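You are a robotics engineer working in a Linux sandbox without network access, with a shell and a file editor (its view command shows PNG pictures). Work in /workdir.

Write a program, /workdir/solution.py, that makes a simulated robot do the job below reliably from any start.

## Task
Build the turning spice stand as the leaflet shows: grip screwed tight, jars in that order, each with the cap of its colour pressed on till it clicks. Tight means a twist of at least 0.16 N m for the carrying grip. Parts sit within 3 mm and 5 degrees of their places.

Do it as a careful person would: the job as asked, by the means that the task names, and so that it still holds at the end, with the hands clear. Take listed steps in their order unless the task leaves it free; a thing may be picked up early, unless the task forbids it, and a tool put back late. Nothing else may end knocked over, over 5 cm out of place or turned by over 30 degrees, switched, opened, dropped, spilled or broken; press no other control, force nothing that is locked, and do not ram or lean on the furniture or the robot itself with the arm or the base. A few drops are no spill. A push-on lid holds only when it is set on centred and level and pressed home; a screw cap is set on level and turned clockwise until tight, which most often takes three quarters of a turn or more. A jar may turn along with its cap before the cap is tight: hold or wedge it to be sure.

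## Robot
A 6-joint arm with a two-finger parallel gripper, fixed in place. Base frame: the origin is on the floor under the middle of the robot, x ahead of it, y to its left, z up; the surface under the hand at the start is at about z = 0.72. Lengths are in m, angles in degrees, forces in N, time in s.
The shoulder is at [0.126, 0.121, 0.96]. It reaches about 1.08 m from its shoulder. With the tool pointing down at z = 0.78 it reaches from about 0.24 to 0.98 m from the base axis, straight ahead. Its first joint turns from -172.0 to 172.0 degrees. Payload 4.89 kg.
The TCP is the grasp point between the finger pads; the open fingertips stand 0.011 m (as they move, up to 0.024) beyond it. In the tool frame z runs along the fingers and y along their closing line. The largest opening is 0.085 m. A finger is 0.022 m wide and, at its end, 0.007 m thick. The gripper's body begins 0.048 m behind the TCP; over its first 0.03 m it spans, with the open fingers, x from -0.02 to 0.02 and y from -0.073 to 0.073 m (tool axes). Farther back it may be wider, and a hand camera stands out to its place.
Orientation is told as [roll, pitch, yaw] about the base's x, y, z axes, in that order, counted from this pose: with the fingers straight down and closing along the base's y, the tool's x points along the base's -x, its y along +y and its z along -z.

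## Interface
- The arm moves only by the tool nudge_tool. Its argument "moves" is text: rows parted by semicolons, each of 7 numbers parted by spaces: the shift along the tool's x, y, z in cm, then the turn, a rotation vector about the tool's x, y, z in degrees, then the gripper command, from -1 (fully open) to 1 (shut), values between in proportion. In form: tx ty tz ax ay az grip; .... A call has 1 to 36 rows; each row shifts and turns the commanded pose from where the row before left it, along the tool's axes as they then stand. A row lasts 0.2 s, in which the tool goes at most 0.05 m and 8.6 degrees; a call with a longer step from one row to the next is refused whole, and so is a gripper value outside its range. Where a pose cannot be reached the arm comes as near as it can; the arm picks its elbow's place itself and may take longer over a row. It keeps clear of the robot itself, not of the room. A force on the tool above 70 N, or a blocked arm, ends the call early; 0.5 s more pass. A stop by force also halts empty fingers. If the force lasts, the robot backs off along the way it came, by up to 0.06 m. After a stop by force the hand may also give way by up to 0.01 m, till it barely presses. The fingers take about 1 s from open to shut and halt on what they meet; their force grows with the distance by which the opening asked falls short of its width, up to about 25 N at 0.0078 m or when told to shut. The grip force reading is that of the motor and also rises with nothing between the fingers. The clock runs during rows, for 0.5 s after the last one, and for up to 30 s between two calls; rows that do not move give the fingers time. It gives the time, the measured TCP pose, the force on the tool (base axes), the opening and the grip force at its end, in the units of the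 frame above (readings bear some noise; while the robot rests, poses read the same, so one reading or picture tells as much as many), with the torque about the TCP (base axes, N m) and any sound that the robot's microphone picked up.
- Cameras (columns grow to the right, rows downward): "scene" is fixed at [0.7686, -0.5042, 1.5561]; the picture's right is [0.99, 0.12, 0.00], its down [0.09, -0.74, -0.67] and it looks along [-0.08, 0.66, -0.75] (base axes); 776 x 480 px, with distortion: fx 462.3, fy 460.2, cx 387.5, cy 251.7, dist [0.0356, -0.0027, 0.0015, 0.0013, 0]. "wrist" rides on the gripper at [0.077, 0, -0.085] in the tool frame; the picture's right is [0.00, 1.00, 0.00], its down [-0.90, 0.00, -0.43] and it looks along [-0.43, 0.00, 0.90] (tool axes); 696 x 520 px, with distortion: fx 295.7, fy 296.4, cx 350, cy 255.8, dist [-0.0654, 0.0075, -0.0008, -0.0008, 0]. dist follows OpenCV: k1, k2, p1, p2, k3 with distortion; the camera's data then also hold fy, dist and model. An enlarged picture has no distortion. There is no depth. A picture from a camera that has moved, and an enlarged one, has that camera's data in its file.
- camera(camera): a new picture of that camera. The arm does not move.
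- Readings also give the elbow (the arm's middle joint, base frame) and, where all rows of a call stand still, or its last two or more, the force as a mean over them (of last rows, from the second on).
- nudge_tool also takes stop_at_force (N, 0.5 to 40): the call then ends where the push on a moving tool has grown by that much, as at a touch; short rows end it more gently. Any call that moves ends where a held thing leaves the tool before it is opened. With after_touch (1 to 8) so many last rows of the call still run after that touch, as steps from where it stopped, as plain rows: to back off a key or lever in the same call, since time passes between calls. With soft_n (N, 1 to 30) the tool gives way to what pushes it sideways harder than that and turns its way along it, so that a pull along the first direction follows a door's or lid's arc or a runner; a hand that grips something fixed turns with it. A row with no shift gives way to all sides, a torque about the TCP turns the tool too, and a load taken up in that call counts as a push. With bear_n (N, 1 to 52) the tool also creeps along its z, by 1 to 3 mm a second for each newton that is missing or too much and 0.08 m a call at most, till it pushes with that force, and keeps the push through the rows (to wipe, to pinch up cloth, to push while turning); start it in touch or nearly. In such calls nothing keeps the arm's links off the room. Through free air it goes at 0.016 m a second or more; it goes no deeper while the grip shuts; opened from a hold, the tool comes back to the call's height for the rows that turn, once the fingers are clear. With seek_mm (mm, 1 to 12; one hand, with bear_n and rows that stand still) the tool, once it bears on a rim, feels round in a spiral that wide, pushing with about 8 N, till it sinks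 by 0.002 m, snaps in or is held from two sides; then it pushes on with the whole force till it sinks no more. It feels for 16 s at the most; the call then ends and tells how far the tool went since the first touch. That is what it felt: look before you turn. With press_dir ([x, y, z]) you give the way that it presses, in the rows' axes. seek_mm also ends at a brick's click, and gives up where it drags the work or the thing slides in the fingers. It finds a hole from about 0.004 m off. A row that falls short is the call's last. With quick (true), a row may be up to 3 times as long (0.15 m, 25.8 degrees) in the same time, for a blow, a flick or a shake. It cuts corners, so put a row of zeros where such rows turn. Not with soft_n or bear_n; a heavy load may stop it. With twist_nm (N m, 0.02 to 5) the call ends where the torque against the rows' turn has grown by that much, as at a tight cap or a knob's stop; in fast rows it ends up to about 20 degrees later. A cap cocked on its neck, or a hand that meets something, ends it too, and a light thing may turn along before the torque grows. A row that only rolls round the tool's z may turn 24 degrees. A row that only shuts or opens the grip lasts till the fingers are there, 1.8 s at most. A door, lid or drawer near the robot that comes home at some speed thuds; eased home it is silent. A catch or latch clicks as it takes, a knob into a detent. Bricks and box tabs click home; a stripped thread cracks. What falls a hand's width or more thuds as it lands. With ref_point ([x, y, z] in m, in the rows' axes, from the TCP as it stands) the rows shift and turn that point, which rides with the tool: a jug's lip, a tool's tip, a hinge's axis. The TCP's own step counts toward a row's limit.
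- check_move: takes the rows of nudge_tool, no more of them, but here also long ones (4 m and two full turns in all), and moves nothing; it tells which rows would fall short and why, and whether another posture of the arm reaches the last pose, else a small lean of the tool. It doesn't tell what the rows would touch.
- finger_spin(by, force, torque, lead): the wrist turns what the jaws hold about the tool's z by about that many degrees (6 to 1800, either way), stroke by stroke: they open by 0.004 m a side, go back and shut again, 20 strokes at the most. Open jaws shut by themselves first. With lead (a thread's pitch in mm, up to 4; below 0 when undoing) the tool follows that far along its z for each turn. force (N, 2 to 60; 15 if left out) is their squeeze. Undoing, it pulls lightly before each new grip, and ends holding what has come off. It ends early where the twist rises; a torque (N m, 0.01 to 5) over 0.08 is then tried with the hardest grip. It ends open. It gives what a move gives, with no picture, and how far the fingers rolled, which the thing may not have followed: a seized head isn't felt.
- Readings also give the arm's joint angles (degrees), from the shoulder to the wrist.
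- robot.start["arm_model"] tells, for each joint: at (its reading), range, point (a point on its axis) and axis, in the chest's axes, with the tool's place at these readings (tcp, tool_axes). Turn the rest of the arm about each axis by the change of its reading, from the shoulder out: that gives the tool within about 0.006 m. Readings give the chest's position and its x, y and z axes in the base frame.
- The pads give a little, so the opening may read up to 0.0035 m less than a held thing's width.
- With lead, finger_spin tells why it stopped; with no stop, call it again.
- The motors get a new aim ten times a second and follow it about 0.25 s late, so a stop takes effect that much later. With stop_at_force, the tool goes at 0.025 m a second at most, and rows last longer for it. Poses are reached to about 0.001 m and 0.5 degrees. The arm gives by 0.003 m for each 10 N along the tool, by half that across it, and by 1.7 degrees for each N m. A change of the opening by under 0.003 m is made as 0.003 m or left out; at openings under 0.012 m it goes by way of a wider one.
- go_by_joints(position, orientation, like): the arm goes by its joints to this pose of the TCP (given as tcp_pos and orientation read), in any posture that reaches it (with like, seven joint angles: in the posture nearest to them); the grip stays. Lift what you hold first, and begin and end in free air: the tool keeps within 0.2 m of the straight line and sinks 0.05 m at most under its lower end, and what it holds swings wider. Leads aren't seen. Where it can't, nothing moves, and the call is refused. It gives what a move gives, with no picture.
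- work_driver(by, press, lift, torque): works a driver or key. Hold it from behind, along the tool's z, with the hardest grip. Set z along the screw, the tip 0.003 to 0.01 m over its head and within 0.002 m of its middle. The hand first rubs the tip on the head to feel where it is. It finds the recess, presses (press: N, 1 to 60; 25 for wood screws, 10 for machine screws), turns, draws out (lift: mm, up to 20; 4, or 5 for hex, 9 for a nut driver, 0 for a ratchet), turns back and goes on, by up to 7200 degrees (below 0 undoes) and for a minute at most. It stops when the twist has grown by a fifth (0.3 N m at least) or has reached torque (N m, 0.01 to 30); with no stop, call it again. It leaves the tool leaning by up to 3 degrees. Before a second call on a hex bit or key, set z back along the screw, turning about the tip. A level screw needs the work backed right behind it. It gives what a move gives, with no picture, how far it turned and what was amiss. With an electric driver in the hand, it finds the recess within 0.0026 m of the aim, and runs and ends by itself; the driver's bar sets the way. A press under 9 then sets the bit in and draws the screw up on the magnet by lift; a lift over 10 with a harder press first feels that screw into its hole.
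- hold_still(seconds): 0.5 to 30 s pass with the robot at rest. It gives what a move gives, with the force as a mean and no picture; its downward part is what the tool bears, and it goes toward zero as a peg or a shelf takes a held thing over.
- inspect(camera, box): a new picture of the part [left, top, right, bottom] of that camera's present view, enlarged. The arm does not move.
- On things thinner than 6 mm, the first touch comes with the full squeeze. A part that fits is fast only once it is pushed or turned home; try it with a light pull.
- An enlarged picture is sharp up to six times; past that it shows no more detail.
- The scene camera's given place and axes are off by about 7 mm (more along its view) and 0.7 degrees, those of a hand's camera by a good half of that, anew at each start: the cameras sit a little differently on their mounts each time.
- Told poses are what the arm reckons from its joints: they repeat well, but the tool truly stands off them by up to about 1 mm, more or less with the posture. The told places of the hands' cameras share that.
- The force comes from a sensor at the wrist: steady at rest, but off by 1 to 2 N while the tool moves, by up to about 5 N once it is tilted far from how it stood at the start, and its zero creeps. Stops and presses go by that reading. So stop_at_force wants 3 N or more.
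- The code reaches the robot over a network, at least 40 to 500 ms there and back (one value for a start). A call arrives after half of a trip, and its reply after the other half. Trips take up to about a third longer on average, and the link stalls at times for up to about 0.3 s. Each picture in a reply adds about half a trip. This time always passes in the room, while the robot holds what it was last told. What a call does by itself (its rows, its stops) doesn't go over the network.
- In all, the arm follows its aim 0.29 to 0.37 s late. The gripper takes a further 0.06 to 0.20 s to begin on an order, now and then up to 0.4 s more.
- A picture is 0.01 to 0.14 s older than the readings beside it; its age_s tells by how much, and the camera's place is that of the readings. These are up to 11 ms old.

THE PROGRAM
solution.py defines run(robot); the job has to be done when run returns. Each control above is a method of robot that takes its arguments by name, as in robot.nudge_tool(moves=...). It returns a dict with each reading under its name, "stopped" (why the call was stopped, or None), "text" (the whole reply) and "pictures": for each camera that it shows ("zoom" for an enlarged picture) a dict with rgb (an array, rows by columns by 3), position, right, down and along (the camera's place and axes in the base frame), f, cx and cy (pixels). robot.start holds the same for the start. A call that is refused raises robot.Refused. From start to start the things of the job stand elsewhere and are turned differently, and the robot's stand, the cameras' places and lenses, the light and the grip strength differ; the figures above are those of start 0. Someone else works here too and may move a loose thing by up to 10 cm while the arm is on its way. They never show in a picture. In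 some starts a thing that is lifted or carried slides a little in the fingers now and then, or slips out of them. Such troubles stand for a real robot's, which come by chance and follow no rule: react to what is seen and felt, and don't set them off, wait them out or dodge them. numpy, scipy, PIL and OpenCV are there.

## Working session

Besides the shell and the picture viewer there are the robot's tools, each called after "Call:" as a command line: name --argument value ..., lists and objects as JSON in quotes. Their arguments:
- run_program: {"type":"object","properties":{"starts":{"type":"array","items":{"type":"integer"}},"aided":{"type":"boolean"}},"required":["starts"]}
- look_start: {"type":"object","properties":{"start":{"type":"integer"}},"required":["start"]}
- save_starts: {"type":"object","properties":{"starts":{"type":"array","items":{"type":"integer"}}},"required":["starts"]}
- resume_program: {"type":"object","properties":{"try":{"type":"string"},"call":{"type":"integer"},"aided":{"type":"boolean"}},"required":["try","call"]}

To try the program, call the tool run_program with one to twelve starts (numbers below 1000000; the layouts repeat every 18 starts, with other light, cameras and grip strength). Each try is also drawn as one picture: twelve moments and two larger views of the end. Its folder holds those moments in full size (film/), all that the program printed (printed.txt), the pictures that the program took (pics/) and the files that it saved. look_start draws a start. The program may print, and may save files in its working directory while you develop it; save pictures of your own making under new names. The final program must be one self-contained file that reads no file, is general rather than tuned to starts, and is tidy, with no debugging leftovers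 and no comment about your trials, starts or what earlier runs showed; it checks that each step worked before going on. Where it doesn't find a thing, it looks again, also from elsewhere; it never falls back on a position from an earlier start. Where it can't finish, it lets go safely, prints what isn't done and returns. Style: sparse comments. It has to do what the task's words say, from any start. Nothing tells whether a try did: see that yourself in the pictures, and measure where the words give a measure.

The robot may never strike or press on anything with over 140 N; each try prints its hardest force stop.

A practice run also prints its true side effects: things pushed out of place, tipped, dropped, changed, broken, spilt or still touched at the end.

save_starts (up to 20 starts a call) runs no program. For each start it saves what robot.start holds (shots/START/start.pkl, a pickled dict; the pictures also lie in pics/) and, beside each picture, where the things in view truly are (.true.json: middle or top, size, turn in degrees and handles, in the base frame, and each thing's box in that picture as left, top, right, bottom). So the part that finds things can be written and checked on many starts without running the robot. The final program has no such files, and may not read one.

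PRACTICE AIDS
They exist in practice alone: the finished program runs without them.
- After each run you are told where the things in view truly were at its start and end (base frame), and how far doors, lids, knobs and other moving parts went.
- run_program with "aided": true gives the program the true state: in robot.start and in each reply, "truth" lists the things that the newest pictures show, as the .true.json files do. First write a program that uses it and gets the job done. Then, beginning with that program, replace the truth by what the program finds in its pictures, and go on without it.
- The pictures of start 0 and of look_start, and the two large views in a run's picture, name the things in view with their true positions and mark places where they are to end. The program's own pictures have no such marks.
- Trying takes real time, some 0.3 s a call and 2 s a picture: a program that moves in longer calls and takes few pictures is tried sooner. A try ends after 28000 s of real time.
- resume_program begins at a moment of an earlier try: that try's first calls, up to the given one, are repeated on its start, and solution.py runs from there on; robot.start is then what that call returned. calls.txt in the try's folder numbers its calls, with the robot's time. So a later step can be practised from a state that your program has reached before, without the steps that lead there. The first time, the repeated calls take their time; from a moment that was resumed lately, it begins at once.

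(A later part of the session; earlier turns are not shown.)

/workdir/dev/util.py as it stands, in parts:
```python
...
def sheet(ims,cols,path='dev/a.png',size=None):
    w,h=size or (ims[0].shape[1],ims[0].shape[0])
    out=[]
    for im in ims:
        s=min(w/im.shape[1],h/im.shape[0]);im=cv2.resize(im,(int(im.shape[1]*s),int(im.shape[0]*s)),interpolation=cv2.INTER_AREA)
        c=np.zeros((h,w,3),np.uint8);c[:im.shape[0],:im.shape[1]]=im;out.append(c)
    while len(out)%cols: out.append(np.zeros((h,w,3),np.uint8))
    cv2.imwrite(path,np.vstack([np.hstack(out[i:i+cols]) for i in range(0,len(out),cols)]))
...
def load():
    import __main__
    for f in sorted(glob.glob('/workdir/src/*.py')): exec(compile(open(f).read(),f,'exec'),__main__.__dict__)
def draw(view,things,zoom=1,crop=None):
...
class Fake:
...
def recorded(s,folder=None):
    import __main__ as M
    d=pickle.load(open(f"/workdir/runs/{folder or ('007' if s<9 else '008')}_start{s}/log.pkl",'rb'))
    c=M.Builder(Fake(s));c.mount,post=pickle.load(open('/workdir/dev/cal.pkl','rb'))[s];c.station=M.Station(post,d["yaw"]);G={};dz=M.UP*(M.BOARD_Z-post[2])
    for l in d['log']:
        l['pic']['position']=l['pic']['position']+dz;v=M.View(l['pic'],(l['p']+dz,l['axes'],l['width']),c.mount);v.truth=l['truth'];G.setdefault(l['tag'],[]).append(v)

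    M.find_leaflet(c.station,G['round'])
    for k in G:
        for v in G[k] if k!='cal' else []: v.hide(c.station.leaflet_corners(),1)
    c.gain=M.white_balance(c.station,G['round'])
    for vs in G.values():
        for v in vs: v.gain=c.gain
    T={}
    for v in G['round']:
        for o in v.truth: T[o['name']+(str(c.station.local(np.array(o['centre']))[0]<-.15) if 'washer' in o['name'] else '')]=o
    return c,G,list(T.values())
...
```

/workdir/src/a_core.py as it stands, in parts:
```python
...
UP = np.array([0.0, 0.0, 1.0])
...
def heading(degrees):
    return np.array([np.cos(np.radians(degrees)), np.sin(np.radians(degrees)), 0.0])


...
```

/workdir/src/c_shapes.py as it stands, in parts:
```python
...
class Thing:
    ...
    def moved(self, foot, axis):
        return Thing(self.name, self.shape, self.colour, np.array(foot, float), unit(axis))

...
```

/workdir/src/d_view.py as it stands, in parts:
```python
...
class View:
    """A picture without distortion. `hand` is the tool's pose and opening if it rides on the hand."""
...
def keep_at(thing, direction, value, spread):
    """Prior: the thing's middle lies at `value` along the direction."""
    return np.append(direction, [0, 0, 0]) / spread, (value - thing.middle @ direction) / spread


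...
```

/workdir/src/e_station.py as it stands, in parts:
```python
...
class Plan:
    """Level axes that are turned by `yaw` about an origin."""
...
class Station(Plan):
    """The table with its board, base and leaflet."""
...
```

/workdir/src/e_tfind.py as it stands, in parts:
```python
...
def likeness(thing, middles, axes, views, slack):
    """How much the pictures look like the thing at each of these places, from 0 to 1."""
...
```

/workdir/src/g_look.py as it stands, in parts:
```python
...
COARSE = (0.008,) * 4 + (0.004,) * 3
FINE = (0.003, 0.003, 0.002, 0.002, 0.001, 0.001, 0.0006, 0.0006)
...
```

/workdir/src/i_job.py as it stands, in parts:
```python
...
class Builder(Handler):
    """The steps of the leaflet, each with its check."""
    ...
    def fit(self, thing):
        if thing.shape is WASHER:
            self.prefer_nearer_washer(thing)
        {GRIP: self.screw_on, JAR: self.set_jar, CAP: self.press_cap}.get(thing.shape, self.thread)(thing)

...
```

Call:
run_program --starts '[14,16,5,10]' --aided true

```text
start 14: the program crashed; ended at 536 s after 198 calls; force stops 0; side effects: none; picture: runs/009_start14/film.png
truly, at the start (base frame, m): bearing washer middle [0.658, 0.375, 0.742], turned -45.0 degrees; ball ring middle [0.718, 0.315, 0.743], turned -45.0 degrees; bearing washer middle [0.515, 0.536, 0.742], turned -45.0 degrees; turntable middle [0.336, 0.446, 0.748], turned -68.0 degrees; brass collar middle [0.373, 0.711, 0.736], turned -2.0 degrees; salt jar middle [0.875, 0.193, 0.758], turned -30.0 degrees; pepper jar middle [0.6, -0.005, 0.75], turned -148.0 degrees; chilli jar middle [0.796, 0.171, 0.758], turned 164.0 degrees; curry jar middle [0.81, 0.271, 0.758], turned 42.0 degrees; thyme jar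 middle [0.699, 0.15, 0.758], turned -122.0 degrees; ginger jar middle [0.973, 0.057, 0.758], turned 155.0 degrees; toothpick jar middle [0.91, 0.013, 0.758], turned -141.0 degrees; carrying grip middle [0.445, 0.578, 0.743], turned 46.0 degrees; white jar cap middle [0.755, 0.057, 0.736], turned -45.0 degrees; black jar cap middle [0.449, 0.068, 0.728], turned -60.0 degrees; red jar cap middle [0.746, -0.074, 0.736], turned -180.0 degrees
truly, at the end (base frame, m): turntable middle [0.574, 0.234, 0.78], turned -129.0 degrees; brass collar middle [0.574, 0.234, 0.808], turned -24.0 degrees; salt jar middle [0.875, 0.193, 0.758], turned -30.0 degrees; pepper jar middle [0.6, -0.005, 0.75], turned -148.0 degrees; chilli jar middle [0.796, 0.171, 0.758], turned 164.0 degrees; curry jar middle [0.81, 0.271, 0.758], turned 42.0 degrees; thyme jar middle [0.699, 0.15, 0.758], turned -122.0 degrees; ginger jar middle [0.973, 0.057, 0.758], turned 155.0 degrees; toothpick jar middle [0.91, 0.013, 0.758], turned -141.0 degrees; carrying grip middle [0.573, 0.234, 0.856], turned 5.0 degrees; white jar cap middle [0.755, 0.057, 0.736], turned -45.0 degrees; black jar cap middle [0.449, 0.068, 0.728], turned -60.0 degrees; red jar cap middle [0.746, -0.074, 0.736], turned -180.0 degrees; yellow jar cap middle [0.634, -0.121, 0.728], turned 92.0 degrees; green jar cap middle [0.867, -0.042, 0.736], turned 126.0 degrees; orange jar cap middle [0.693, 0.028, 0.736], turned -105.0 degrees
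95)
[187 421] measure_held ('score [0.46, 0.4]', [0.6, -0.0, 63.9], [-0.002, 0.0, -1.0], 'err[0.2, 0.4, 0.1] tilt 0/0')
[190 426]     nudge_tool {'stop_at_force': 5} [0.0, 0.1, 0.0] z 0.8862 stopped in row 8: the force on the tool changed by as much a
[190 426] lower (821.8, [0.3, -0.0, -12.2])
[191 491]     finger_spin {'by': 1800, 'force': 20, 'torque': 0.25, 'lead': 1.25} [0.1, -0.5, -0.1] z 0.885 fingers rolled: 1080.0 | strokes: 7
[192 529]     finger_spin {'by': 1800, 'force': 20, 'torque': 0.25, 'lead': 1.25} [-0.5, -1.0, 0.3] z 0.8844 fingers rolled: 306.0 | strokes: 4 | stopped: the twist at the wrist rose to the torque asked for
[196 534] seen_on_post ('carrying grip', 0.6, 'score [0.47]', 'err[0.6, 0.7, -0.4] tilt 0/0')
The carrying grip is in place.
Traceback (most recent call last):
  File "solution.py", line 1784, in run
    try: _run(_Robot(robot))
         ~~~~^^^^^^^^^^^^^^^
  File "solution.py", line 1728, in run
    step()
    ~~~~^^
  File "solution.py", line 1711, in build
    self.install(thing)
    ~~~~~~~~~~~~^^^^^^^
  File "solution.py", line 1702, in install
    return self.fit(thing)
           ~~~~~~~~^^^^^^^
  File "solution.py", line 1692, in fit
    {GRIP: self.screw_on, JAR: self.set_jar, CAP: self.press_cap}.get(thing.shape, self.thread)(thing)
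    ~~~~~~~~~~~~~~~~~~~~~~~~~~~~~~~~~~~~~~~~~~~~~~~~~~~~~~~~~~~~~~~~~~~~~~~~~~~~~~~~~~~~~~~~~~~^^^^^^^
  File "solution.py", line 1609, in set_jar
    self.look_at_stand()
    ~~~~~~~~~~~~~~~~~~^^
  File "solution.py", line 1595, in look_at_stand
    self.find_pockets(views)
    ~~~~~~~~~~~~~~~~~^^^^^^^
  File "solution.py", line 1587, in find_pockets
    merit = merit + likeness(thing, np.array(middles), np.tile(UP, (len(turns), 1)), views, slack)
                    ~~~~~~~~^^^^^^^^^^^^^^^^^^^^^^^^^^^^^^^^^^^^^^^^^^^^^^^^^^^^^^^^^^^^^^^^^^^^^^
  File "solution.py", line 777, in likeness
    points, tangents, share, painted, coat = aspects(thing.shape)
                                             ~~~~~~~^^^^^^^^^^^^^
  File "solution.py", line 770, in aspects
    crowd = np.exp(-np.linalg.norm(sight[some, None] - sight, axis=2) ** 2 / 0.002 ** 2).sum(axis=1)
                                   ~~~~~^^^^^^^^^^^^
IndexError: index 0 is out of bounds for axis 0 with size 0

start 16: the program crashed; ended at 447 s after 166 calls; force stops 0; side effects: none; picture: runs/009_start16/film.png
truly, at the start (base frame, m): bearing washer middle [0.729, 0.375, 0.742], turned -45.0 degrees; ball ring middle [0.789, 0.315, 0.743], turned -45.0 degrees; bearing washer middle [0.585, 0.536, 0.742], turned -45.0 degrees; turntable middle [0.33, 0.46, 0.748], turned 144.0 degrees; brass collar middle [0.453, 0.676, 0.736], turned -37.0 degrees; salt jar middle [0.931, 0.089, 0.758], turned 46.0 degrees; pepper jar middle [0.98, 0.281, 0.741], turned 143.0 degrees; chilli jar middle [0.884, 0.132, 0.758], turned -20.0 degrees; curry jar middle [0.85, 0.27, 0.758], turned -103.0 degrees; thyme jar middle [0.643, 0.473, 0.758], turned -37.0 degrees; ginger jar middle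 [1.075, -0.026, 0.741], turned 49.0 degrees; toothpick jar middle [1.027, 0.113, 0.758], turned -157.0 degrees; carrying grip middle [0.605, 0.605, 0.738], turned 42.0 degrees; white jar cap middle [0.814, -0.009, 0.736], turned -134.0 degrees; black jar cap middle [0.677, 0.064, 0.736], turned -91.0 degrees; red jar cap middle [0.696, -0.026, 0.728], turned -4.0 degrees
truly, at the end (base frame, m): turntable middle [0.645, 0.233, 0.78], turned 107.0 degrees; brass collar middle [0.645, 0.234, 0.808], turned -157.0 degrees; salt jar middle [0.931, 0.089, 0.758], turned 46.0 degrees; pepper jar middle [0.98, 0.281, 0.741], turned 143.0 degrees; chilli jar middle [0.884, 0.132, 0.758], turned -20.0 degrees; curry jar middle [0.85, 0.27, 0.758], turned -103.0 degrees; thyme jar middle [0.643, 0.473, 0.758], turned -37.0 degrees; ginger jar middle [1.075, -0.026, 0.741], turned 49.0 degrees; toothpick jar middle [1.027, 0.113, 0.758], turned -157.0 degrees; carrying grip middle [0.644, 0.234, 0.856], turned -99.0 degrees; white jar cap middle [0.814, -0.009, 0.736], turned -134.0 degrees; black jar cap middle [0.677, 0.064, 0.736], turned -91.0 degrees; red jar cap middle [0.696, -0.026, 0.728], turned -4.0 degrees; yellow jar cap middle [0.472, 0.188, 0.728], turned 63.0 degrees; green jar cap middle [0.807, 0.077, 0.736], turned 126.0 degrees; orange jar cap middle [0.766, -0.06, 0.732], turned 153.0 degrees
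97)
[155 334] measure_held ('score [0.4, 0.42]', [1.0, 0.0, 64.5], [-0.005, -0.0, -1.0], 'err[-0.2, -1.0, 0.5] tilt 0/0')
[158 338]     nudge_tool {'stop_at_force': 5} [-1.6, 1.9, 0.0] z 0.8856 stopped in row 8: the force on the tool changed by as much a
[158 338] lower (822.0, [-0.4, 0.3, -12.0])
[159 403]     finger_spin {'by': 1800, 'force': 20, 'torque': 0.25, 'lead': 1.25} [0.2, 0.0, 0.1] z 0.883 fingers rolled: 1090.0 | strokes: 7
[160 440]     finger_spin {'by': 1800, 'force': 20, 'torque': 0.25, 'lead': 1.25} [0.0, -0.6, 0.0] z 0.883 fingers rolled: 304.0 | strokes: 4 | stopped: the twist at the wrist rose to the torque asked for
[164 444] seen_on_post ('carrying grip', 0.7, 'score [0.47]', 'err[0.5, -1.1, -0.3] tilt 1/0')
The carrying grip is in place.
Traceback (most recent call last):
  File "solution.py", line 1784, in run
    try: _run(_Robot(robot))
         ~~~~^^^^^^^^^^^^^^^
  File "solution.py", line 1728, in run
    step()
    ~~~~^^
  File "solution.py", line 1711, in build
    self.install(thing)
    ~~~~~~~~~~~~^^^^^^^
  File "solution.py", line 1702, in install
    return self.fit(thing)
           ~~~~~~~~^^^^^^^
  File "solution.py", line 1692, in fit
    {GRIP: self.screw_on, JAR: self.set_jar, CAP: self.press_cap}.get(thing.shape, self.thread)(thing)
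    ~~~~~~~~~~~~~~~~~~~~~~~~~~~~~~~~~~~~~~~~~~~~~~~~~~~~~~~~~~~~~~~~~~~~~~~~~~~~~~~~~~~~~~~~~~~^^^^^^^
  File "solution.py", line 1609, in set_jar
    self.look_at_stand()
    ~~~~~~~~~~~~~~~~~~^^
  File "solution.py", line 1595, in look_at_stand
    self.find_pockets(views)
    ~~~~~~~~~~~~~~~~~^^^^^^^
  File "solution.py", line 1587, in find_pockets
    merit = merit + likeness(thing, np.array(middles), np.tile(UP, (len(turns), 1)), views, slack)
                    ~~~~~~~~^^^^^^^^^^^^^^^^^^^^^^^^^^^^^^^^^^^^^^^^^^^^^^^^^^^^^^^^^^^^^^^^^^^^^^
  File "solution.py", line 777, in likeness
    points, tangents, share, painted, coat = aspects(thing.shape)
                                             ~~~~~~~^^^^^^^^^^^^^
  File "solution.py", line 770, in aspects
    crowd = np.exp(-np.linalg.norm(sight[some, None] - sight, axis=2) ** 2 / 0.002 ** 2).sum(axis=1)
                                   ~~~~~^^^^^^^^^^^^
IndexError: index 0 is out of bounds for axis 0 with size 0

start 5: the program crashed; ended at 783 s after 274 calls; force stops 0; side effects: none; picture: runs/009_start5/film.png
truly, at the start (base frame, m): bearing washer middle [0.623, 0.411, 0.742], turned -45.0 degrees; ball ring middle [0.683, 0.351, 0.743], turned -45.0 degrees; bearing washer middle [0.479, 0.571, 0.742], turned -45.0 degrees; turntable middle [0.264, 0.407, 0.748], turned -172.0 degrees; brass collar middle [0.291, 0.692, 0.736], turned 58.0 degrees; salt jar middle [0.96, 0.132, 0.758], turned 124.0 degrees; pepper jar middle [0.832, 0.192, 0.758], turned -127.0 degrees; chilli jar middle [0.758, 0.122, 0.758], turned -153.0 degrees; curry jar middle [0.746, 0.315, 0.758], turned 26.0 degrees; thyme jar middle [0.501, 0.434, 0.758], turned 114.0 degrees; ginger jar middle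 [0.89, 0.059, 0.758], turned 131.0 degrees; toothpick jar middle [0.883, 0.305, 0.741], turned 143.0 degrees; carrying grip middle [0.263, 0.829, 0.735], turned 126.0 degrees; white jar cap middle [0.675, -0.039, 0.732], turned -42.0 degrees; black jar cap middle [0.416, 0.153, 0.728], turned -113.0 degrees; red jar cap middle [0.848, -0.054, 0.732], turned -72.0 degrees
truly, at the end (base frame, m): turntable middle [0.538, 0.269, 0.78], turned 151.0 degrees; brass collar middle [0.539, 0.269, 0.808], turned 96.0 degrees; salt jar middle [0.96, 0.132, 0.758], turned 124.0 degrees; pepper jar middle [0.832, 0.192, 0.758], turned -127.0 degrees; chilli jar middle [0.758, 0.122, 0.758], turned -153.0 degrees; curry jar middle [0.746, 0.315, 0.758], turned 26.0 degrees; thyme jar middle [0.501, 0.434, 0.758], turned 114.0 degrees; ginger jar middle [0.89, 0.059, 0.758], turned 131.0 degrees; toothpick jar middle [0.883, 0.305, 0.741], turned 143.0 degrees; carrying grip middle [0.538, 0.269, 0.856], turned 71.0 degrees; white jar cap middle [0.675, -0.039, 0.732], turned -42.0 degrees; black jar cap middle [0.416, 0.153, 0.728], turned -113.0 degrees; red jar cap middle [0.848, -0.054, 0.732], turned -72.0 degrees; yellow jar cap middle [0.666, 0.146, 0.736], turned -45.0 degrees; green jar cap middle [0.701, -0.142, 0.728], turned 89.0 degrees; orange jar cap middle [0.631, 0.042, 0.736], turned 128.0 degrees
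3 662] measure_held ('score [0.46, 0.47]', [1.4, 0.0, 64.0], [0.003, -0.0, -1.0], 'err[-0.9, -0.4, 0.2] tilt 0/0')
[266 669]     nudge_tool {'stop_at_force': 5} [-0.7, -0.3, 0.9] z 0.8861 stopped in row 8: the force on the tool changed by as much a
[266 669] lower (822.2, [-0.6, -0.1, -11.8])
[267 736]     finger_spin {'by': 1800, 'force': 20, 'torque': 0.25, 'lead': 1.25} [-0.6, -0.3, 0.8] z 0.8838 fingers rolled: 1080.0 | strokes: 7
[268 773]     finger_spin {'by': 1800, 'force': 20, 'torque': 0.25, 'lead': 1.25} [-0.7, -0.2, 1.3] z 0.8833 fingers rolled: 305.0 | strokes: 4 | stopped: the twist at the wrist rose to the torque asked for
[272 779] seen_on_post ('carrying grip', -0.2, 'score [0.5]', 'err[0.1, -0.4, -1.2] tilt 1/0')
The carrying grip is in place.
Traceback (most recent call last):
  File "solution.py", line 1784, in run
    try: _run(_Robot(robot))
         ~~~~^^^^^^^^^^^^^^^
  File "solution.py", line 1728, in run
    step()
    ~~~~^^
  File "solution.py", line 1711, in build
    self.install(thing)
    ~~~~~~~~~~~~^^^^^^^
  File "solution.py", line 1702, in install
    return self.fit(thing)
           ~~~~~~~~^^^^^^^
  File "solution.py", line 1692, in fit
    {GRIP: self.screw_on, JAR: self.set_jar, CAP: self.press_cap}.get(thing.shape, self.thread)(thing)
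    ~~~~~~~~~~~~~~~~~~~~~~~~~~~~~~~~~~~~~~~~~~~~~~~~~~~~~~~~~~~~~~~~~~~~~~~~~~~~~~~~~~~~~~~~~~~^^^^^^^
  File "solution.py", line 1609, in set_jar
    self.look_at_stand()
    ~~~~~~~~~~~~~~~~~~^^
  File "solution.py", line 1595, in look_at_stand
    self.find_pockets(views)
    ~~~~~~~~~~~~~~~~~^^^^^^^
  File "solution.py", line 1587, in find_pockets
    merit = merit + likeness(thing, np.array(middles), np.tile(UP, (len(turns), 1)), views, slack)
                    ~~~~~~~~^^^^^^^^^^^^^^^^^^^^^^^^^^^^^^^^^^^^^^^^^^^^^^^^^^^^^^^^^^^^^^^^^^^^^^
  File "solution.py", line 777, in likeness
    points, tangents, share, painted, coat = aspects(thing.shape)
                                             ~~~~~~~^^^^^^^^^^^^^
  File "solution.py", line 770, in aspects
    crowd = np.exp(-np.linalg.norm(sight[some, None] - sight, axis=2) ** 2 / 0.002 ** 2).sum(axis=1)
                                   ~~~~~^^^^^^^^^^^^
IndexError: index 0 is out of bounds for axis 0 with size 0

start 10: the program crashed; ended at 584 s after 198 calls; force stops 0; side effects: none; picture: runs/009_start10/film.png
truly, at the start (base frame, m): bearing washer middle [0.764, 0.482, 0.742], turned -45.0 degrees; ball ring middle [0.824, 0.421, 0.743], turned -45.0 degrees; bearing washer middle [0.621, 0.642, 0.742], turned -45.0 degrees; turntable middle [0.389, 0.502, 0.748], turned 12.0 degrees; brass collar middle [0.479, 0.811, 0.736], turned 131.0 degrees; salt jar middle [0.902, 0.243, 0.758], turned 129.0 degrees; pepper jar middle [0.989, 0.337, 0.758], turned -33.0 degrees; chilli jar middle [1.03, 0.182, 0.758], turned -109.0 degrees; curry jar middle [0.896, 0.323, 0.758], turned 137.0 degrees; thyme jar middle [0.839, 0.301, 0.758], turned -45.0 degrees; ginger jar middle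 [1.111, 0.08, 0.741], turned -133.0 degrees; toothpick jar middle [1.056, 0.264, 0.758], turned -33.0 degrees; carrying grip middle [0.482, 0.739, 0.743], turned -152.0 degrees; white jar cap middle [0.732, 0.065, 0.728], turned -56.0 degrees; black jar cap middle [0.703, 0.151, 0.733], turned 40.0 degrees; red jar cap middle [0.873, 0.121, 0.736], turned 67.0 degrees
truly, at the end (base frame, m): turntable middle [0.68, 0.34, 0.78], turned -22.0 degrees; brass collar middle [0.679, 0.34, 0.808], turned -158.0 degrees; salt jar middle [0.902, 0.243, 0.758], turned 129.0 degrees; pepper jar middle [0.989, 0.337, 0.758], turned -33.0 degrees; chilli jar middle [1.03, 0.182, 0.758], turned -109.0 degrees; curry jar middle [0.896, 0.323, 0.758], turned 137.0 degrees; thyme jar middle [0.839, 0.301, 0.758], turned -45.0 degrees; ginger jar middle [1.111, 0.08, 0.741], turned -133.0 degrees; toothpick jar middle [1.056, 0.264, 0.758], turned -33.0 degrees; carrying grip middle [0.679, 0.34, 0.856], turned -126.0 degrees; white jar cap middle [0.732, 0.065, 0.728], turned -56.0 degrees; black jar cap middle [0.703, 0.151, 0.733], turned 40.0 degrees; red jar cap middle [0.873, 0.121, 0.736], turned 67.0 degrees; yellow jar cap middle [0.808, 0.216, 0.736], turned -45.0 degrees; green jar cap middle [0.837, -0.08, 0.728], turned 128.0 degrees; orange jar cap middle [0.797, -0.012, 0.728], turned 158.0 degrees
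 466] measure_held ('score [0.44, 0.45]', [0.5, -0.0, 64.3], [-0.002, 0.0, -1.0], 'err[-0.7, -0.4, -0.7] tilt 0/1')
[190 472]     nudge_tool {'stop_at_force': 5} [-0.6, 0.2, 0.4] z 0.8862 stopped in row 7: the force on the tool changed by as much a
[190 472] lower (821.7, [-0.0, 0.0, -12.3])
[191 538]     finger_spin {'by': 1800, 'force': 20, 'torque': 0.25, 'lead': 1.25} [-0.9, -0.1, 0.0] z 0.8837 fingers rolled: 1080.0 | strokes: 7
[192 575]     finger_spin {'by': 1800, 'force': 20, 'torque': 0.25, 'lead': 1.25} [-0.8, 0.3, -0.2] z 0.8829 fingers rolled: 306.0 | strokes: 4 | stopped: the twist at the wrist rose to the torque asked for
[196 580] seen_on_post ('carrying grip', 0.8, 'score [0.45]', 'err[-0.5, -0.1, -0.2] tilt 0/0')
The carrying grip is in place.
Traceback (most recent call last):
  File "solution.py", line 1784, in run
    try: _run(_Robot(robot))
         ~~~~^^^^^^^^^^^^^^^
  File "solution.py", line 1728, in run
    step()
    ~~~~^^
  File "solution.py", line 1711, in build
    self.install(thing)
    ~~~~~~~~~~~~^^^^^^^
  File "solution.py", line 1702, in install
    return self.fit(thing)
           ~~~~~~~~^^^^^^^
  File "solution.py", line 1692, in fit
    {GRIP: self.screw_on, JAR: self.set_jar, CAP: self.press_cap}.get(thing.shape, self.thread)(thing)
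    ~~~~~~~~~~~~~~~~~~~~~~~~~~~~~~~~~~~~~~~~~~~~~~~~~~~~~~~~~~~~~~~~~~~~~~~~~~~~~~~~~~~~~~~~~~~^^^^^^^
  File "solution.py", line 1609, in set_jar
    self.look_at_stand()
    ~~~~~~~~~~~~~~~~~~^^
  File "solution.py", line 1595, in look_at_stand
    self.find_pockets(views)
    ~~~~~~~~~~~~~~~~~^^^^^^^
  File "solution.py", line 1587, in find_pockets
    merit = merit + likeness(thing, np.array(middles), np.tile(UP, (len(turns), 1)), views, slack)
                    ~~~~~~~~^^^^^^^^^^^^^^^^^^^^^^^^^^^^^^^^^^^^^^^^^^^^^^^^^^^^^^^^^^^^^^^^^^^^^^
  File "solution.py", line 777, in likeness
    points, tangents, share, painted, coat = aspects(thing.shape)
                                             ~~~~~~~^^^^^^^^^^^^^
  File "solution.py", line 770, in aspects
    crowd = np.exp(-np.linalg.norm(sight[some, None] - sight, axis=2) ** 2 / 0.002 ** 2).sum(axis=1)
                                   ~~~~~^^^^^^^^^^^^
IndexError: index 0 is out of bounds for axis 0 with size 0
```

```bash
cd /workdir; sed '/^Traceback/,$d' runs/009_start5/printed.txt | cut -c1-210 | sed 's/stopped in row \([0-9]*\): the force on the tool changed.*/F\1/'; for s in 14 16 10; do echo; grep -h "Trying\|False" runs/009_start$s/printed.txt | cut -c1-200; done
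```

```text
[10 21] find_base ([538.1, 268.6, 728.0], [0.0, 0.0, 0.1], [0.2, 0.5, 2.6, -2.6, 8.0, -4.3])
[32 83] survey (np.float64(-45.1), [-0.2, -2.0], ['lower washer [-256.1, 168.7] t0', 'ball ring [44.0, 156.9] t0', 'upper washer [-41.7, 156.7] t0', 'turntable [-291.0, -100.4] t0', 'brass collar [-474.2, 120.1
[32 83] plan_grasp lower washer cost 1 rest 0 tool 0 span 0.05 open 0.066
[37 123] pick ('lower washer', True, 'score [0.88]', 'err[-0.1, -0.5, 0.0] tilt 0/0', 0.0499)
[39 127] measure_held ('score [0.87, 0.92]', [-0.1, 0.0, 17.0], [0.0, -0.0, -1.0], 'err[-0.2, -0.1, 0.5] tilt 0/0')
[42 136] lower (771.5, [0.1, 0.4, -62.5])
[47 143] seen_on_post ('lower washer', -0.2, 'score [0.61]', 'err[0.1, -1.4, -0.2] tilt 1/0')
The lower washer is in place.
[47 143] plan_grasp ball ring cost 1 rest 0 tool 0 span 0.05 open 0.066
[52 154] pick ('ball ring', True, 'score [0.85]', 'err[-0.1, -0.7, 0.0] tilt 0/0', 0.0463)
[54 158] measure_held ('score [0.91, 0.92]', [0.2, 0.0, 17.7], [-0.002, -0.0, -1.0], 'err[-0.2, 0.3, 0.5] tilt 0/0')
[57 167] lower (769.3, [-0.4, 0.1, -64.7])
[62 174] seen_on_post ('ball ring', 0.3, 'score [0.63]', 'err[0.1, -0.4, 0.3] tilt 0/0')
The ball ring is in place.
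[62 174] plan_grasp upper washer cost 1 rest 0 tool 0 span 0.05 open 0.066
[67 186] pick ('upper washer', True, 'score [0.9]', 'err[0.0, 0.2, 0.0] tilt 0/0', 0.046)
[69 190] measure_held ('score [0.9, 0.9]', [-0.1, 0.0, 17.2], [-0.002, -0.0, -1.0], 'err[-0.6, -0.2, -0.2] tilt 0/0')
[72 197]     nudge_tool {'stop_at_force': 6} [-0.3, 0.4, -0.3] z 0.8315 F11
[72 197] lower (814.3, [-0.3, -0.1, -19.7])
[73 206]     nudge_tool {'bear_n': 8, 'seek_mm': 4} [0.1, -0.6, 1.6] z 0.7844 stopped in row 3: it sank and bears again, or is held from two sides; the commanded pose is now the measured one
[73 206] feel_in 767.2
[78 212] seen_on_post ('upper washer', 0.9, 'score [0.7]', 'err[-0.9, -1.4, 0.9] tilt 0/0')
The upper washer is in place.
[78 212] plan_grasp turntable cost 0 rest 0 tool 0 span 0.03 open 0.046
[83 223] pick ('turntable', True, 'score [0.74]', 'err[-0.1, -0.7, -0.0] tilt 0/0', 0.0289)
[85 227] measure_held ('score [0.72, 0.75]', [-0.1, 0.0, 38.0], [-0.0, 0.0, -1.0], 'err[0.1, -0.7, 0.1] tilt 0/0')
[88 238]     nudge_tool {'stop_at_force': 6} [-0.8, 0.1, -2.1] z 0.7979 F28
[88 238] lower (760.0, [-0.2, 0.8, -74.0])
[93 245] seen_on_post ('turntable', -0.3, 'score [0.62]', 'err[0.1, -0.4, -0.3] tilt 0/0')
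The turntable is in place.
[99 256] look_for ('brass collar', 0.03, True, [-474.3, 119.8], 0, 'err[-0.1, -1.2, -0.0] tilt 0/0')
[99 256] plan_grasp brass collar cost 1 rest 0 tool 0 span 0.026 open 0.042
[104 269] pick ('brass collar', True, 'score [0.79]', 'err[0.4, -0.8, 0.0] tilt 0/0', 0.0255)
[106 273] measure_held ('score [0.86, 0.86]', [0.3, 0.0, 27.6], [0.002, 0.0, -1.0], 'err[0.2, -0.8, 0.3] tilt 0/0')
[109 281]     nudge_tool {'stop_at_force': 6} [-0.2, 0.1, 1.2] z 0.8276 F14
[109 281] lower (800.1, [0.2, -0.1, -33.9])
[114 288] seen_on_post ('brass collar', -0.1, 'score [0.51]', 'err[-0.9, -0.4, -0.1] tilt 0/0')
The brass collar is in place.
[120 302] look_for ('carrying grip', 0.03, True, [-591.7, 196.4], 86, 'err[-0.7, -0.9, -2.1] tilt 86/86')
[120 302] plan_grasp carrying grip cost 107 rest 70 tool 20 span 0.078 open 0.085
[126 324] pick ('carrying grip', True, 'score [0.57]', 'err[-1.0, -0.5, -2.1] tilt 86/86', 0.078)
[129 332]     nudge_tool {'stop_at_force': 4} [-0.4, 0.3, 0.8] z 0.7548 F11
[131 335] set_aside 70
[137 350] look_for ('carrying grip', 0.03, True, [-420.5, 90.3], 90, 'err[0.1, -1.0, -1.1] tilt 90/88')
[137 350] plan_grasp carrying grip cost 48 rest 25 tool 45 span 0.0295 open 0.045
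[139 358] pick ('carrying grip', False, 'score [0.5]', 'err[5.7, 1.9, -1.1] tilt 90/88', 0.0452)
[145 370] look_for ('carrying grip', 0.03, True, [-420.1, 90.6], 89, 'err[0.5, -1.2, -1.1] tilt 89/88')
[145 370] plan_grasp carrying grip cost 47 rest 25 tool 44 span 0.0295 open 0.045
[147 377] pick ('carrying grip', False, 'score [0.49]', 'err[5.4, 1.6, -1.2] tilt 89/88', 0.0452)
[153 388] look_for ('carrying grip', 0.14, True, [-419.8, 90.9], 90, 'err[1.0, -1.1, -1.3] tilt 90/88')
[159 399] look_for ('carrying grip', 0.03, True, [-420.2, 90.5], 90, 'err[0.3, -1.2, -1.0] tilt 90/88')
[159 399] plan_grasp carrying grip cost 47 rest 25 tool 45 span 0.0295 open 0.045
[161 406] pick ('carrying grip', False, 'score [0.48]', 'err[5.6, 1.6, -1.0] tilt 90/88', 0.0452)
[167 417] look_for ('carrying grip', 0.14, True, [-420.0, 91.0], 90, 'err[0.8, -0.9, -1.0] tilt 90/88')
[173 429] look_for ('carrying grip', 0.03, True, [-420.2, 90.6], 90, 'err[0.5, -1.1, -1.2] tilt 90/88')
[173 429] plan_grasp carrying grip cost 47 rest 25 tool 45 span 0.0295 open 0.045
[175 436] pick ('carrying grip', False, 'score [0.49]', 'err[5.9, 2.1, -1.2] tilt 90/88', 0.0452)
[181 447] look_for ('carrying grip', 0.14, True, [-419.8, 90.9], 90, 'err[0.9, -1.1, -1.2] tilt 90/88')
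[187 458] look_for ('carrying grip', 0.03, True, [-420.2, 90.4], 90, 'err[0.3, -1.2, -1.2] tilt 90/88')
[187 458] plan_grasp carrying grip cost 48 rest 25 tool 45 span 0.0295 open 0.045
[189 465] pick ('carrying grip', False, 'score [0.45]', 'err[5.8, 1.7, -1.2] tilt 90/88', 0.0452)
[195 476] look_for ('carrying grip', 0.14, True, [-419.9, 90.9], 89, 'err[0.9, -1.0, -1.4] tilt 89/88')
[201 488] look_for ('carrying grip', 0.03, True, [-420.1, 90.6], 90, 'err[0.5, -1.1, -1.2] tilt 90/88')
[201 488] plan_grasp carrying grip cost 48 rest 25 tool 45 span 0.0295 open 0.045
[203 494] pick ('carrying grip', False, 'score [0.47]', 'err[6.1, 2.1, -1.2] tilt 90/88', 0.0452)
[209 505] look_for ('carrying grip', 0.14, True, [-420.0, 91.0], 89, 'err[0.9, -0.9, -1.2] tilt 89/88')
[215 517] look_for ('carrying grip', 0.03, True, [-420.2, 90.4], 90, 'err[0.3, -1.3, -0.8] tilt 90/88')
Trying again: the carrying grip could not be taken up.
[218 524] seen_on_post ('carrying grip', None, 'score [0.02]', 'err[230.1, -364.4, 127.7] tilt 0/88')
[239 577] survey (np.float64(-45.1), [-0.2, -2.0], ['carrying grip [-420.2, 91.3] t89', 'toothpick jar [216.9, 265.6] t90', 'ginger jar [396.2, 97.9] t0', 'thyme jar [-143.8, 86.1] t0', 'curry jar [114.3, 176.4
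[245 619] look_for ('carrying grip', 0.03, True, [-420.0, 90.7], 90, 'err[0.7, -1.2, -0.8] tilt 90/88')
[245 619] plan_grasp carrying grip cost 47 rest 25 tool 45 span 0.0295 open 0.045
[250 632] pick ('carrying grip', True, 'score [0.5]', 'err[4.4, 1.2, -0.8] tilt 90/88', 0.0296)
[252 638] measure_held ('score [0.45, 0.46]', [-38.3, 0.0, 57.7], [0.706, -0.0, -0.708], 'err[1.2, -0.5, -5.1] tilt 0/2')
[254 644]     nudge_tool {'stop_at_force': 4} [-0.3, -0.9, 3.0] z 0.7907 F13
[256 647] set_aside 25
[256 647] plan_grasp carrying grip cost 0 rest 0 tool 0 span 0.0295 open 0.045
[261 658] pick ('carrying grip', True, 'score [0.43]', 'err[0.4, -0.6, 0.0] tilt 0/0', 0.0296)
[263 662] measure_held ('score [0.46, 0.47]', [1.4, 0.0, 64.0], [0.003, -0.0, -1.0], 'err[-0.9, -0.4, 0.2] tilt 0/0')
[266 669]     nudge_tool {'stop_at_force': 5} [-0.7, -0.3, 0.9] z 0.8861 F8
[266 669] lower (822.2, [-0.6, -0.1, -11.8])
[267 736]     finger_spin {'by': 1800, 'force': 20, 'torque': 0.25, 'lead': 1.25} [-0.6, -0.3, 0.8] z 0.8838 fingers rolled: 1080.0 | strokes: 7
[268 773]     finger_spin {'by': 1800, 'force': 20, 'torque': 0.25, 'lead': 1.25} [-0.7, -0.2, 1.3] z 0.8833 fingers rolled: 305.0 | strokes: 4 | stopped: the twist at the wrist rose to the torque asked for
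[272 779] seen_on_post ('carrying grip', -0.2, 'score [0.5]', 'err[0.1, -0.4, -1.2] tilt 1/0')
The carrying grip is in place.

Trying again: the fingers missed the brass collar.
[174 400] pick ('carrying grip', False, 'score [0.38]', 'err[0.2, 0.8, 0.0] tilt 0/0', 0.0455)


Trying again: the arm did not get through: stopped in row 17: the held thing left the tool; the commanded pose is now the measured one.
```

```bash
cd /workdir; cat > dev/log.sh <<'EOF'
#!/bin/bash
cut -c1-${W:-190} /workdir/runs/$1/printed.txt | sed 's/stopped in row \([0-9]*\): the force on the tool changed.*/F\1/; s/np.float64//g; s/; the commanded pose.*//'
EOF
chmod +x dev/log.sh; dev/log.sh 009_start14 | grep -B6 -A9 "Trying"; dev/log.sh 009_start14 | grep -A12 "collar is in"; echo; dev/log.sh 009_start10 | grep -B5 -A14 "Trying"; grep -h "pick (" runs/009*/printed.txt | grep -v grip | cut -c1-150
```

```text
[99 225]     nudge_tool {'stop_at_force': 6} [0.1, -1.1, -2.7] z 0.7987 F28
[99 225] lower (759.9, [0.8, -0.1, -74.1])
[104 230] seen_on_post ('turntable', 0.1, 'score [0.67]', 'err[-0.4, 0.6, 0.1] tilt 0/0')
The turntable is in place.
[110 243] look_for ('brass collar', 0.03, True, [-477.9, 192.8], 0, 'err[-0.3, 0.3, -0.0] tilt 0/0')
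[110 243] plan_grasp brass collar cost 1 rest 0 tool 0 span 0.026 open 0.042
Trying again: the fingers missed the brass collar.
[119 260] seen_on_post ('brass collar', None, 'score [0.0]', 'err[186.6, -416.3, 71.5] tilt 0/0')
[140 303] survey ((-45.7), [9.4, 12.2], ['brass collar [-424.9, 160.9] t0', 'carrying grip [-332.6, 152.1] t90', 'toothpick jar [396.6, 91.6] t0', 'ginger jar [409.7, 166.7] t0', '
[140 303] plan_grasp brass collar cost 1 rest 0 tool 0 span 0.026 open 0.042
[145 342] pick ('brass collar', True, 'score [0.83]', 'err[-0.3, 0.5, 0.0] tilt 0/0', 0.0239)
[147 346] measure_held ('score [0.84, 0.86]', [-0.4, 0.0, 27.0], [-0.002, -0.0, -1.0], 'err[0.0, 1.0, -0.2] tilt 0/0')
[150 352]     nudge_tool {'stop_at_force': 6} [-0.2, -0.6, 0.8] z 0.8277 F14
[150 352] lower (800.2, [0.6, 0.1, -33.8])
[155 358] seen_on_post ('brass collar', 0.5, 'score [0.58]', 'err[-0.3, 0.7, 0.5] tilt 0/0')
The brass collar is in place.
The brass collar is in place.
[161 370] look_for ('carrying grip', 0.03, True, [-332.4, 152.5], 89, 'err[0.4, 0.9, -0.5] tilt 89/88')
[161 370] plan_grasp carrying grip cost 48 rest 25 tool 34 span 0.0295 open 0.045
[166 383] pick ('carrying grip', True, 'score [0.5]', 'err[1.5, 1.9, -0.5] tilt 89/88', 0.0301)
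[168 389] measure_held ('score [0.46, 0.47]', [-45.8, 0.0, 47.3], [0.822, 0.0, -0.57], 'err[0.0, -0.2, -3.2] tilt 0/2')
[170 393]     nudge_tool {'stop_at_force': 4} [0.6, -5.2, -0.2] z 0.7899 F12
[172 396] set_aside 25
[172 396] plan_grasp carrying grip cost 0 rest 0 tool 0 span 0.0295 open 0.045
[174 400] pick ('carrying grip', False, 'score [0.38]', 'err[0.2, 0.8, 0.0] tilt 0/0', 0.0455)
[180 407] look_for ('carrying grip', 0.14, True, [-361.3, 89.8], 0, 'err[-0.7, 0.8, -0.0] tilt 0/0')
[180 407] plan_grasp carrying grip cost 0 rest 0 tool 0 span 0.0295 open 0.045
[185 417] pick ('carrying grip', True, 'score [0.41]', 'err[-0.4, 0.5, 0.0] tilt 0/0', 0.0295)
[187 421] measure_held ('score [0.46, 0.4]', [0.6, -0.0, 63.9], [-0.002, 0.0, -1.0], 'err[0.2, 0.4, 0.1] tilt 0/0')

The turntable is in place.
[101 239] look_for ('brass collar', 0.03, True, [-474.1, 191.9], 0, 'err[-1.2, -0.3, 0.0] tilt 0/0')
[101 239] plan_grasp brass collar cost 1 rest 0 tool 0 span 0.026 open 0.042
[106 250] pick ('brass collar', True, 'score [0.77]', 'err[-1.1, -0.7, 0.0] tilt 0/0', 0.0241)
[107 255]     nudge_tool {} [-0.2, 0.1, 0.1] z 0.8593 heard: thud | stopped in row 17: the held thing left the tool
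Trying again: the arm did not get through: stopped in row 17: the held thing left the tool
[110 259] seen_on_post ('brass collar', None, 'score [0.0]', 'err[95.4, -227.1, 71.8] tilt 0/0')
[131 321] survey ((-45.1), [0.2, 3.0], ['brass collar [-227.4, 92.9] t0', 'carrying grip [-421.3, 143.2] t91', 'toothpick jar [321.2, 215.1] t0', 'ginger jar [490.1, 122.2] t91', '
[131 321] plan_grasp brass collar cost 1 rest 0 tool 0 span 0.026 open 0.042
[136 360] pick ('brass collar', True, 'score [0.79]', 'err[-0.8, -0.3, 0.0] tilt 0/0', 0.0252)
[138 364] measure_held ('score [0.82, 0.58]', [0.3, 0.0, 27.4], [-0.003, 0.0, -1.0], 'err[-0.6, -0.9, 0.0] tilt 0/0')
[141 371]     nudge_tool {'stop_at_force': 6} [-0.7, 0.2, 0.8] z 0.8273 F14
[141 371] lower (799.7, [0.0, -0.0, -34.3])
[146 376] seen_on_post ('brass collar', -0.6, 'score [0.57]', 'err[-0.6, -0.0, -0.6] tilt 0/0')
The brass collar is in place.
[152 390] look_for ('carrying grip', 0.03, True, [-420.9, 143.8], 91, 'err[-0.7, 0.1, -0.6] tilt 91/88')
[152 390] plan_grasp carrying grip cost 75 rest 70 tool 1 span 0.0295 open 0.045
[157 404] pick ('carrying grip', True, 'score [0.61]', 'err[-0.6, 0.0, -0.6] tilt 91/88', 0.0296)
[159 408] measure_held ('score [0.52, 0.56]', [53.6, -0.0, 17.3], [-1.0, 0.0, 0.002], 'err[0.1, -0.7, -0.3] tilt 90/87')
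[161 413]     nudge_tool {'stop_at_force': 4} [-0.5, 0.0, 0.8] z 0.7599 F11
[40 115] pick ('lower washer', True, 'score [0.78]', 'err[-0.6, -0.8, 0.0] tilt 0/0', 0.0497)
[55 148] pick ('ball ring', True, 'score [0.87]', 'err[-0.6, 0.3, 0.0] tilt 0/0', 0.0497)
[70 177] pick ('upper washer', True, 'score [0.88]', 'err[-1.4, -0.0, 0.0] tilt 0/0', 0.046)
[85 206] pick ('turntable', True, 'score [0.76]', 'err[-1.1, -0.5, 0.0] tilt 0/0', 0.0283)
[106 250] pick ('brass collar', True, 'score [0.77]', 'err[-1.1, -0.7, 0.0] tilt 0/0', 0.0241)
[136 360] pick ('brass collar', True, 'score [0.79]', 'err[-0.8, -0.3, 0.0] tilt 0/0', 0.0252)
[38 112] pick ('lower washer', True, 'score [0.88]', 'err[0.6, 1.7, 0.0] tilt 0/0', 0.05)
[53 138] pick ('ball ring', True, 'score [0.84]', 'err[0.6, 1.3, 0.0] tilt 0/0', 0.0497)
[68 164] pick ('upper washer', True, 'score [0.89]', 'err[-0.1, 0.9, 0.0] tilt 0/0', 0.0497)
[83 191] pick ('yellow cap', True, 'score [0.76]', '', 0.0419)
[94 212] pick ('turntable', True, 'score [0.72]', 'err[0.1, 1.0, 0.0] tilt 0/0', 0.0295)
[145 342] pick ('brass collar', True, 'score [0.83]', 'err[-0.3, 0.5, 0.0] tilt 0/0', 0.0239)
[37 100] pick ('lower washer', True, 'score [0.88]', 'err[0.3, 0.0, 0.0] tilt 0/0', 0.0492)
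[52 126] pick ('ball ring', True, 'score [0.84]', 'err[0.4, -0.4, 0.0] tilt 0/0', 0.0495)
[68 171] pick ('upper washer', True, 'score [0.88]', 'err[0.7, -0.9, 0.0] tilt 0/0', 0.0479)
[83 198] pick ('turntable', True, 'score [0.7]', 'err[0.8, -0.4, 0.0] tilt 0/0', 0.0287)
[104 238] pick ('brass collar', True, 'score [0.8]', 'err[0.2, -1.3, -0.0] tilt 0/0', 0.0248)
[37 123] pick ('lower washer', True, 'score [0.88]', 'err[-0.1, -0.5, 0.0] tilt 0/0', 0.0499)
[52 154] pick ('ball ring', True, 'score [0.85]', 'err[-0.1, -0.7, 0.0] tilt 0/0', 0.0463)
[67 186] pick ('upper washer', True, 'score [0.9]', 'err[0.0, 0.2, 0.0] tilt 0/0', 0.046)
[83 223] pick ('turntable', True, 'score [0.74]', 'err[-0.1, -0.7, -0.0] tilt 0/0', 0.0289)
[104 269] pick ('brass collar', True, 'score [0.79]', 'err[0.4, -0.8, 0.0] tilt 0/0', 0.0255)
```

```bash
cd /workdir; ls runs/009_start5/pics | head -8; ls runs/009_start5/pics | wc -l; cat >> dev/util.py <<'EOF'
def replay(run):
    """Builder and {call number: view} from a traced run"""
    import __main__ as M
    d=pickle.load(open(f'/workdir/runs/{run}/log.pkl','rb'));s=int(run.split('start')[1])
    c=M.Builder(Fake(s%18));c.mount,c.gain,c.turned=d['mount'],d['gain'],d['turned'];c.station=M.Station(d['post'],d['yaw']);c.station.leaflet=M.Plan(*d['leaflet']);c.station.doubt=0
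    files=[f for f in sorted(glob.glob(f'/workdir/runs/{run}/pics/*.png'),key=lambda f:int(f.split('/')[-1].split('_')[0])) if not f.split('/')[-1].startswith('000')]
    assert len(files)==len(d['log']),(len(files),len(d['log']))
    class L(dict):
        def __missing__(s,n):
            f,l=[(f,l) for f,l in zip(files,d['log']) if l['n']==n][0]
            v=M.View(dict(l['pic'],rgb=cv2.imread(f)[:,:,::-1]),(l['p'],l['axes'],l['width']),c.mount,c.gain,l['offset']);v.truth=l['truth'];v.held=l['held'];v.kind=l['kind'];s[n]=v;return v
    V=L();V.log=d['log'];return c,V
def tr(v,name): return [o for o in v.truth if o['name']==name][0]
EOF
python3 - <<'EOF'
import sys;sys.path.insert(0,'/workdir/dev')
from util import *;load()
ims=[]
for run,ns in (('009_start5',(122,139,252,259,263)),('009_start10',(155,159)),('009_start14',(164,))):
    c,V=replay(run)
    for n in ns:
        n=min((l['n'] for l in V.log if l['kind']=='inspect'),key=lambda m:abs(m-n));v=V[n];o=tr(v,'carrying grip')
        if len(ims)==0: print(o)
        best=None
        for h in range(0,360,15) if o['tilt']>30 else [0]:
            a=UP*np.cos(np.radians(o['tilt']))+heading(h)*np.sin(np.radians(o['tilt']));m=likeness(c.grip,np.array([o['centre']]),a[None],[v],.002)[0]
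            if best is None or m>best[0]: best=m,a
        t=c.grip.moved(o['centre']-best[1]*.039,best[1]);C=np.array(o['centre'])
        fit([t],[v],COARSE+FINE,lambda t:[keep_at(t,e,C@e,1e-5) for e in np.eye(3)]+[keep_at(t,UP,C[2],1e-5)])
        print(run,n,o['tilt'],t.tilt)
        ims.append(draw(v,[t],crop=.05))
sheet(ims,4)
EOF
```

```text
000_scene.json
000_scene.png
000_wrist.json
000_wrist.png
002_wrist.json
002_wrist.png
005_wrist.json
005_wrist.png
202
{'name': 'carrying grip', 'centre': [0.263, 0.829, 0.735], 'size': [0.03, 0.03, 0.078], 'yaw': 126.0, 'tilt': 86, 'foot_top_z': [0.712, 0.757]}
009_start5 123 86 95.04921638344867
009_start5 139 88 90.08132035192135
009_start5 252 2 2.862029210850994
009_start5 258 0 0.9326953784347035
009_start5 263 0 1.9479030013299061
009_start10 154 88 89.49931869459283
009_start10 159 87 89.69672882742914
009_start14 163 88 88.89463469300928
```

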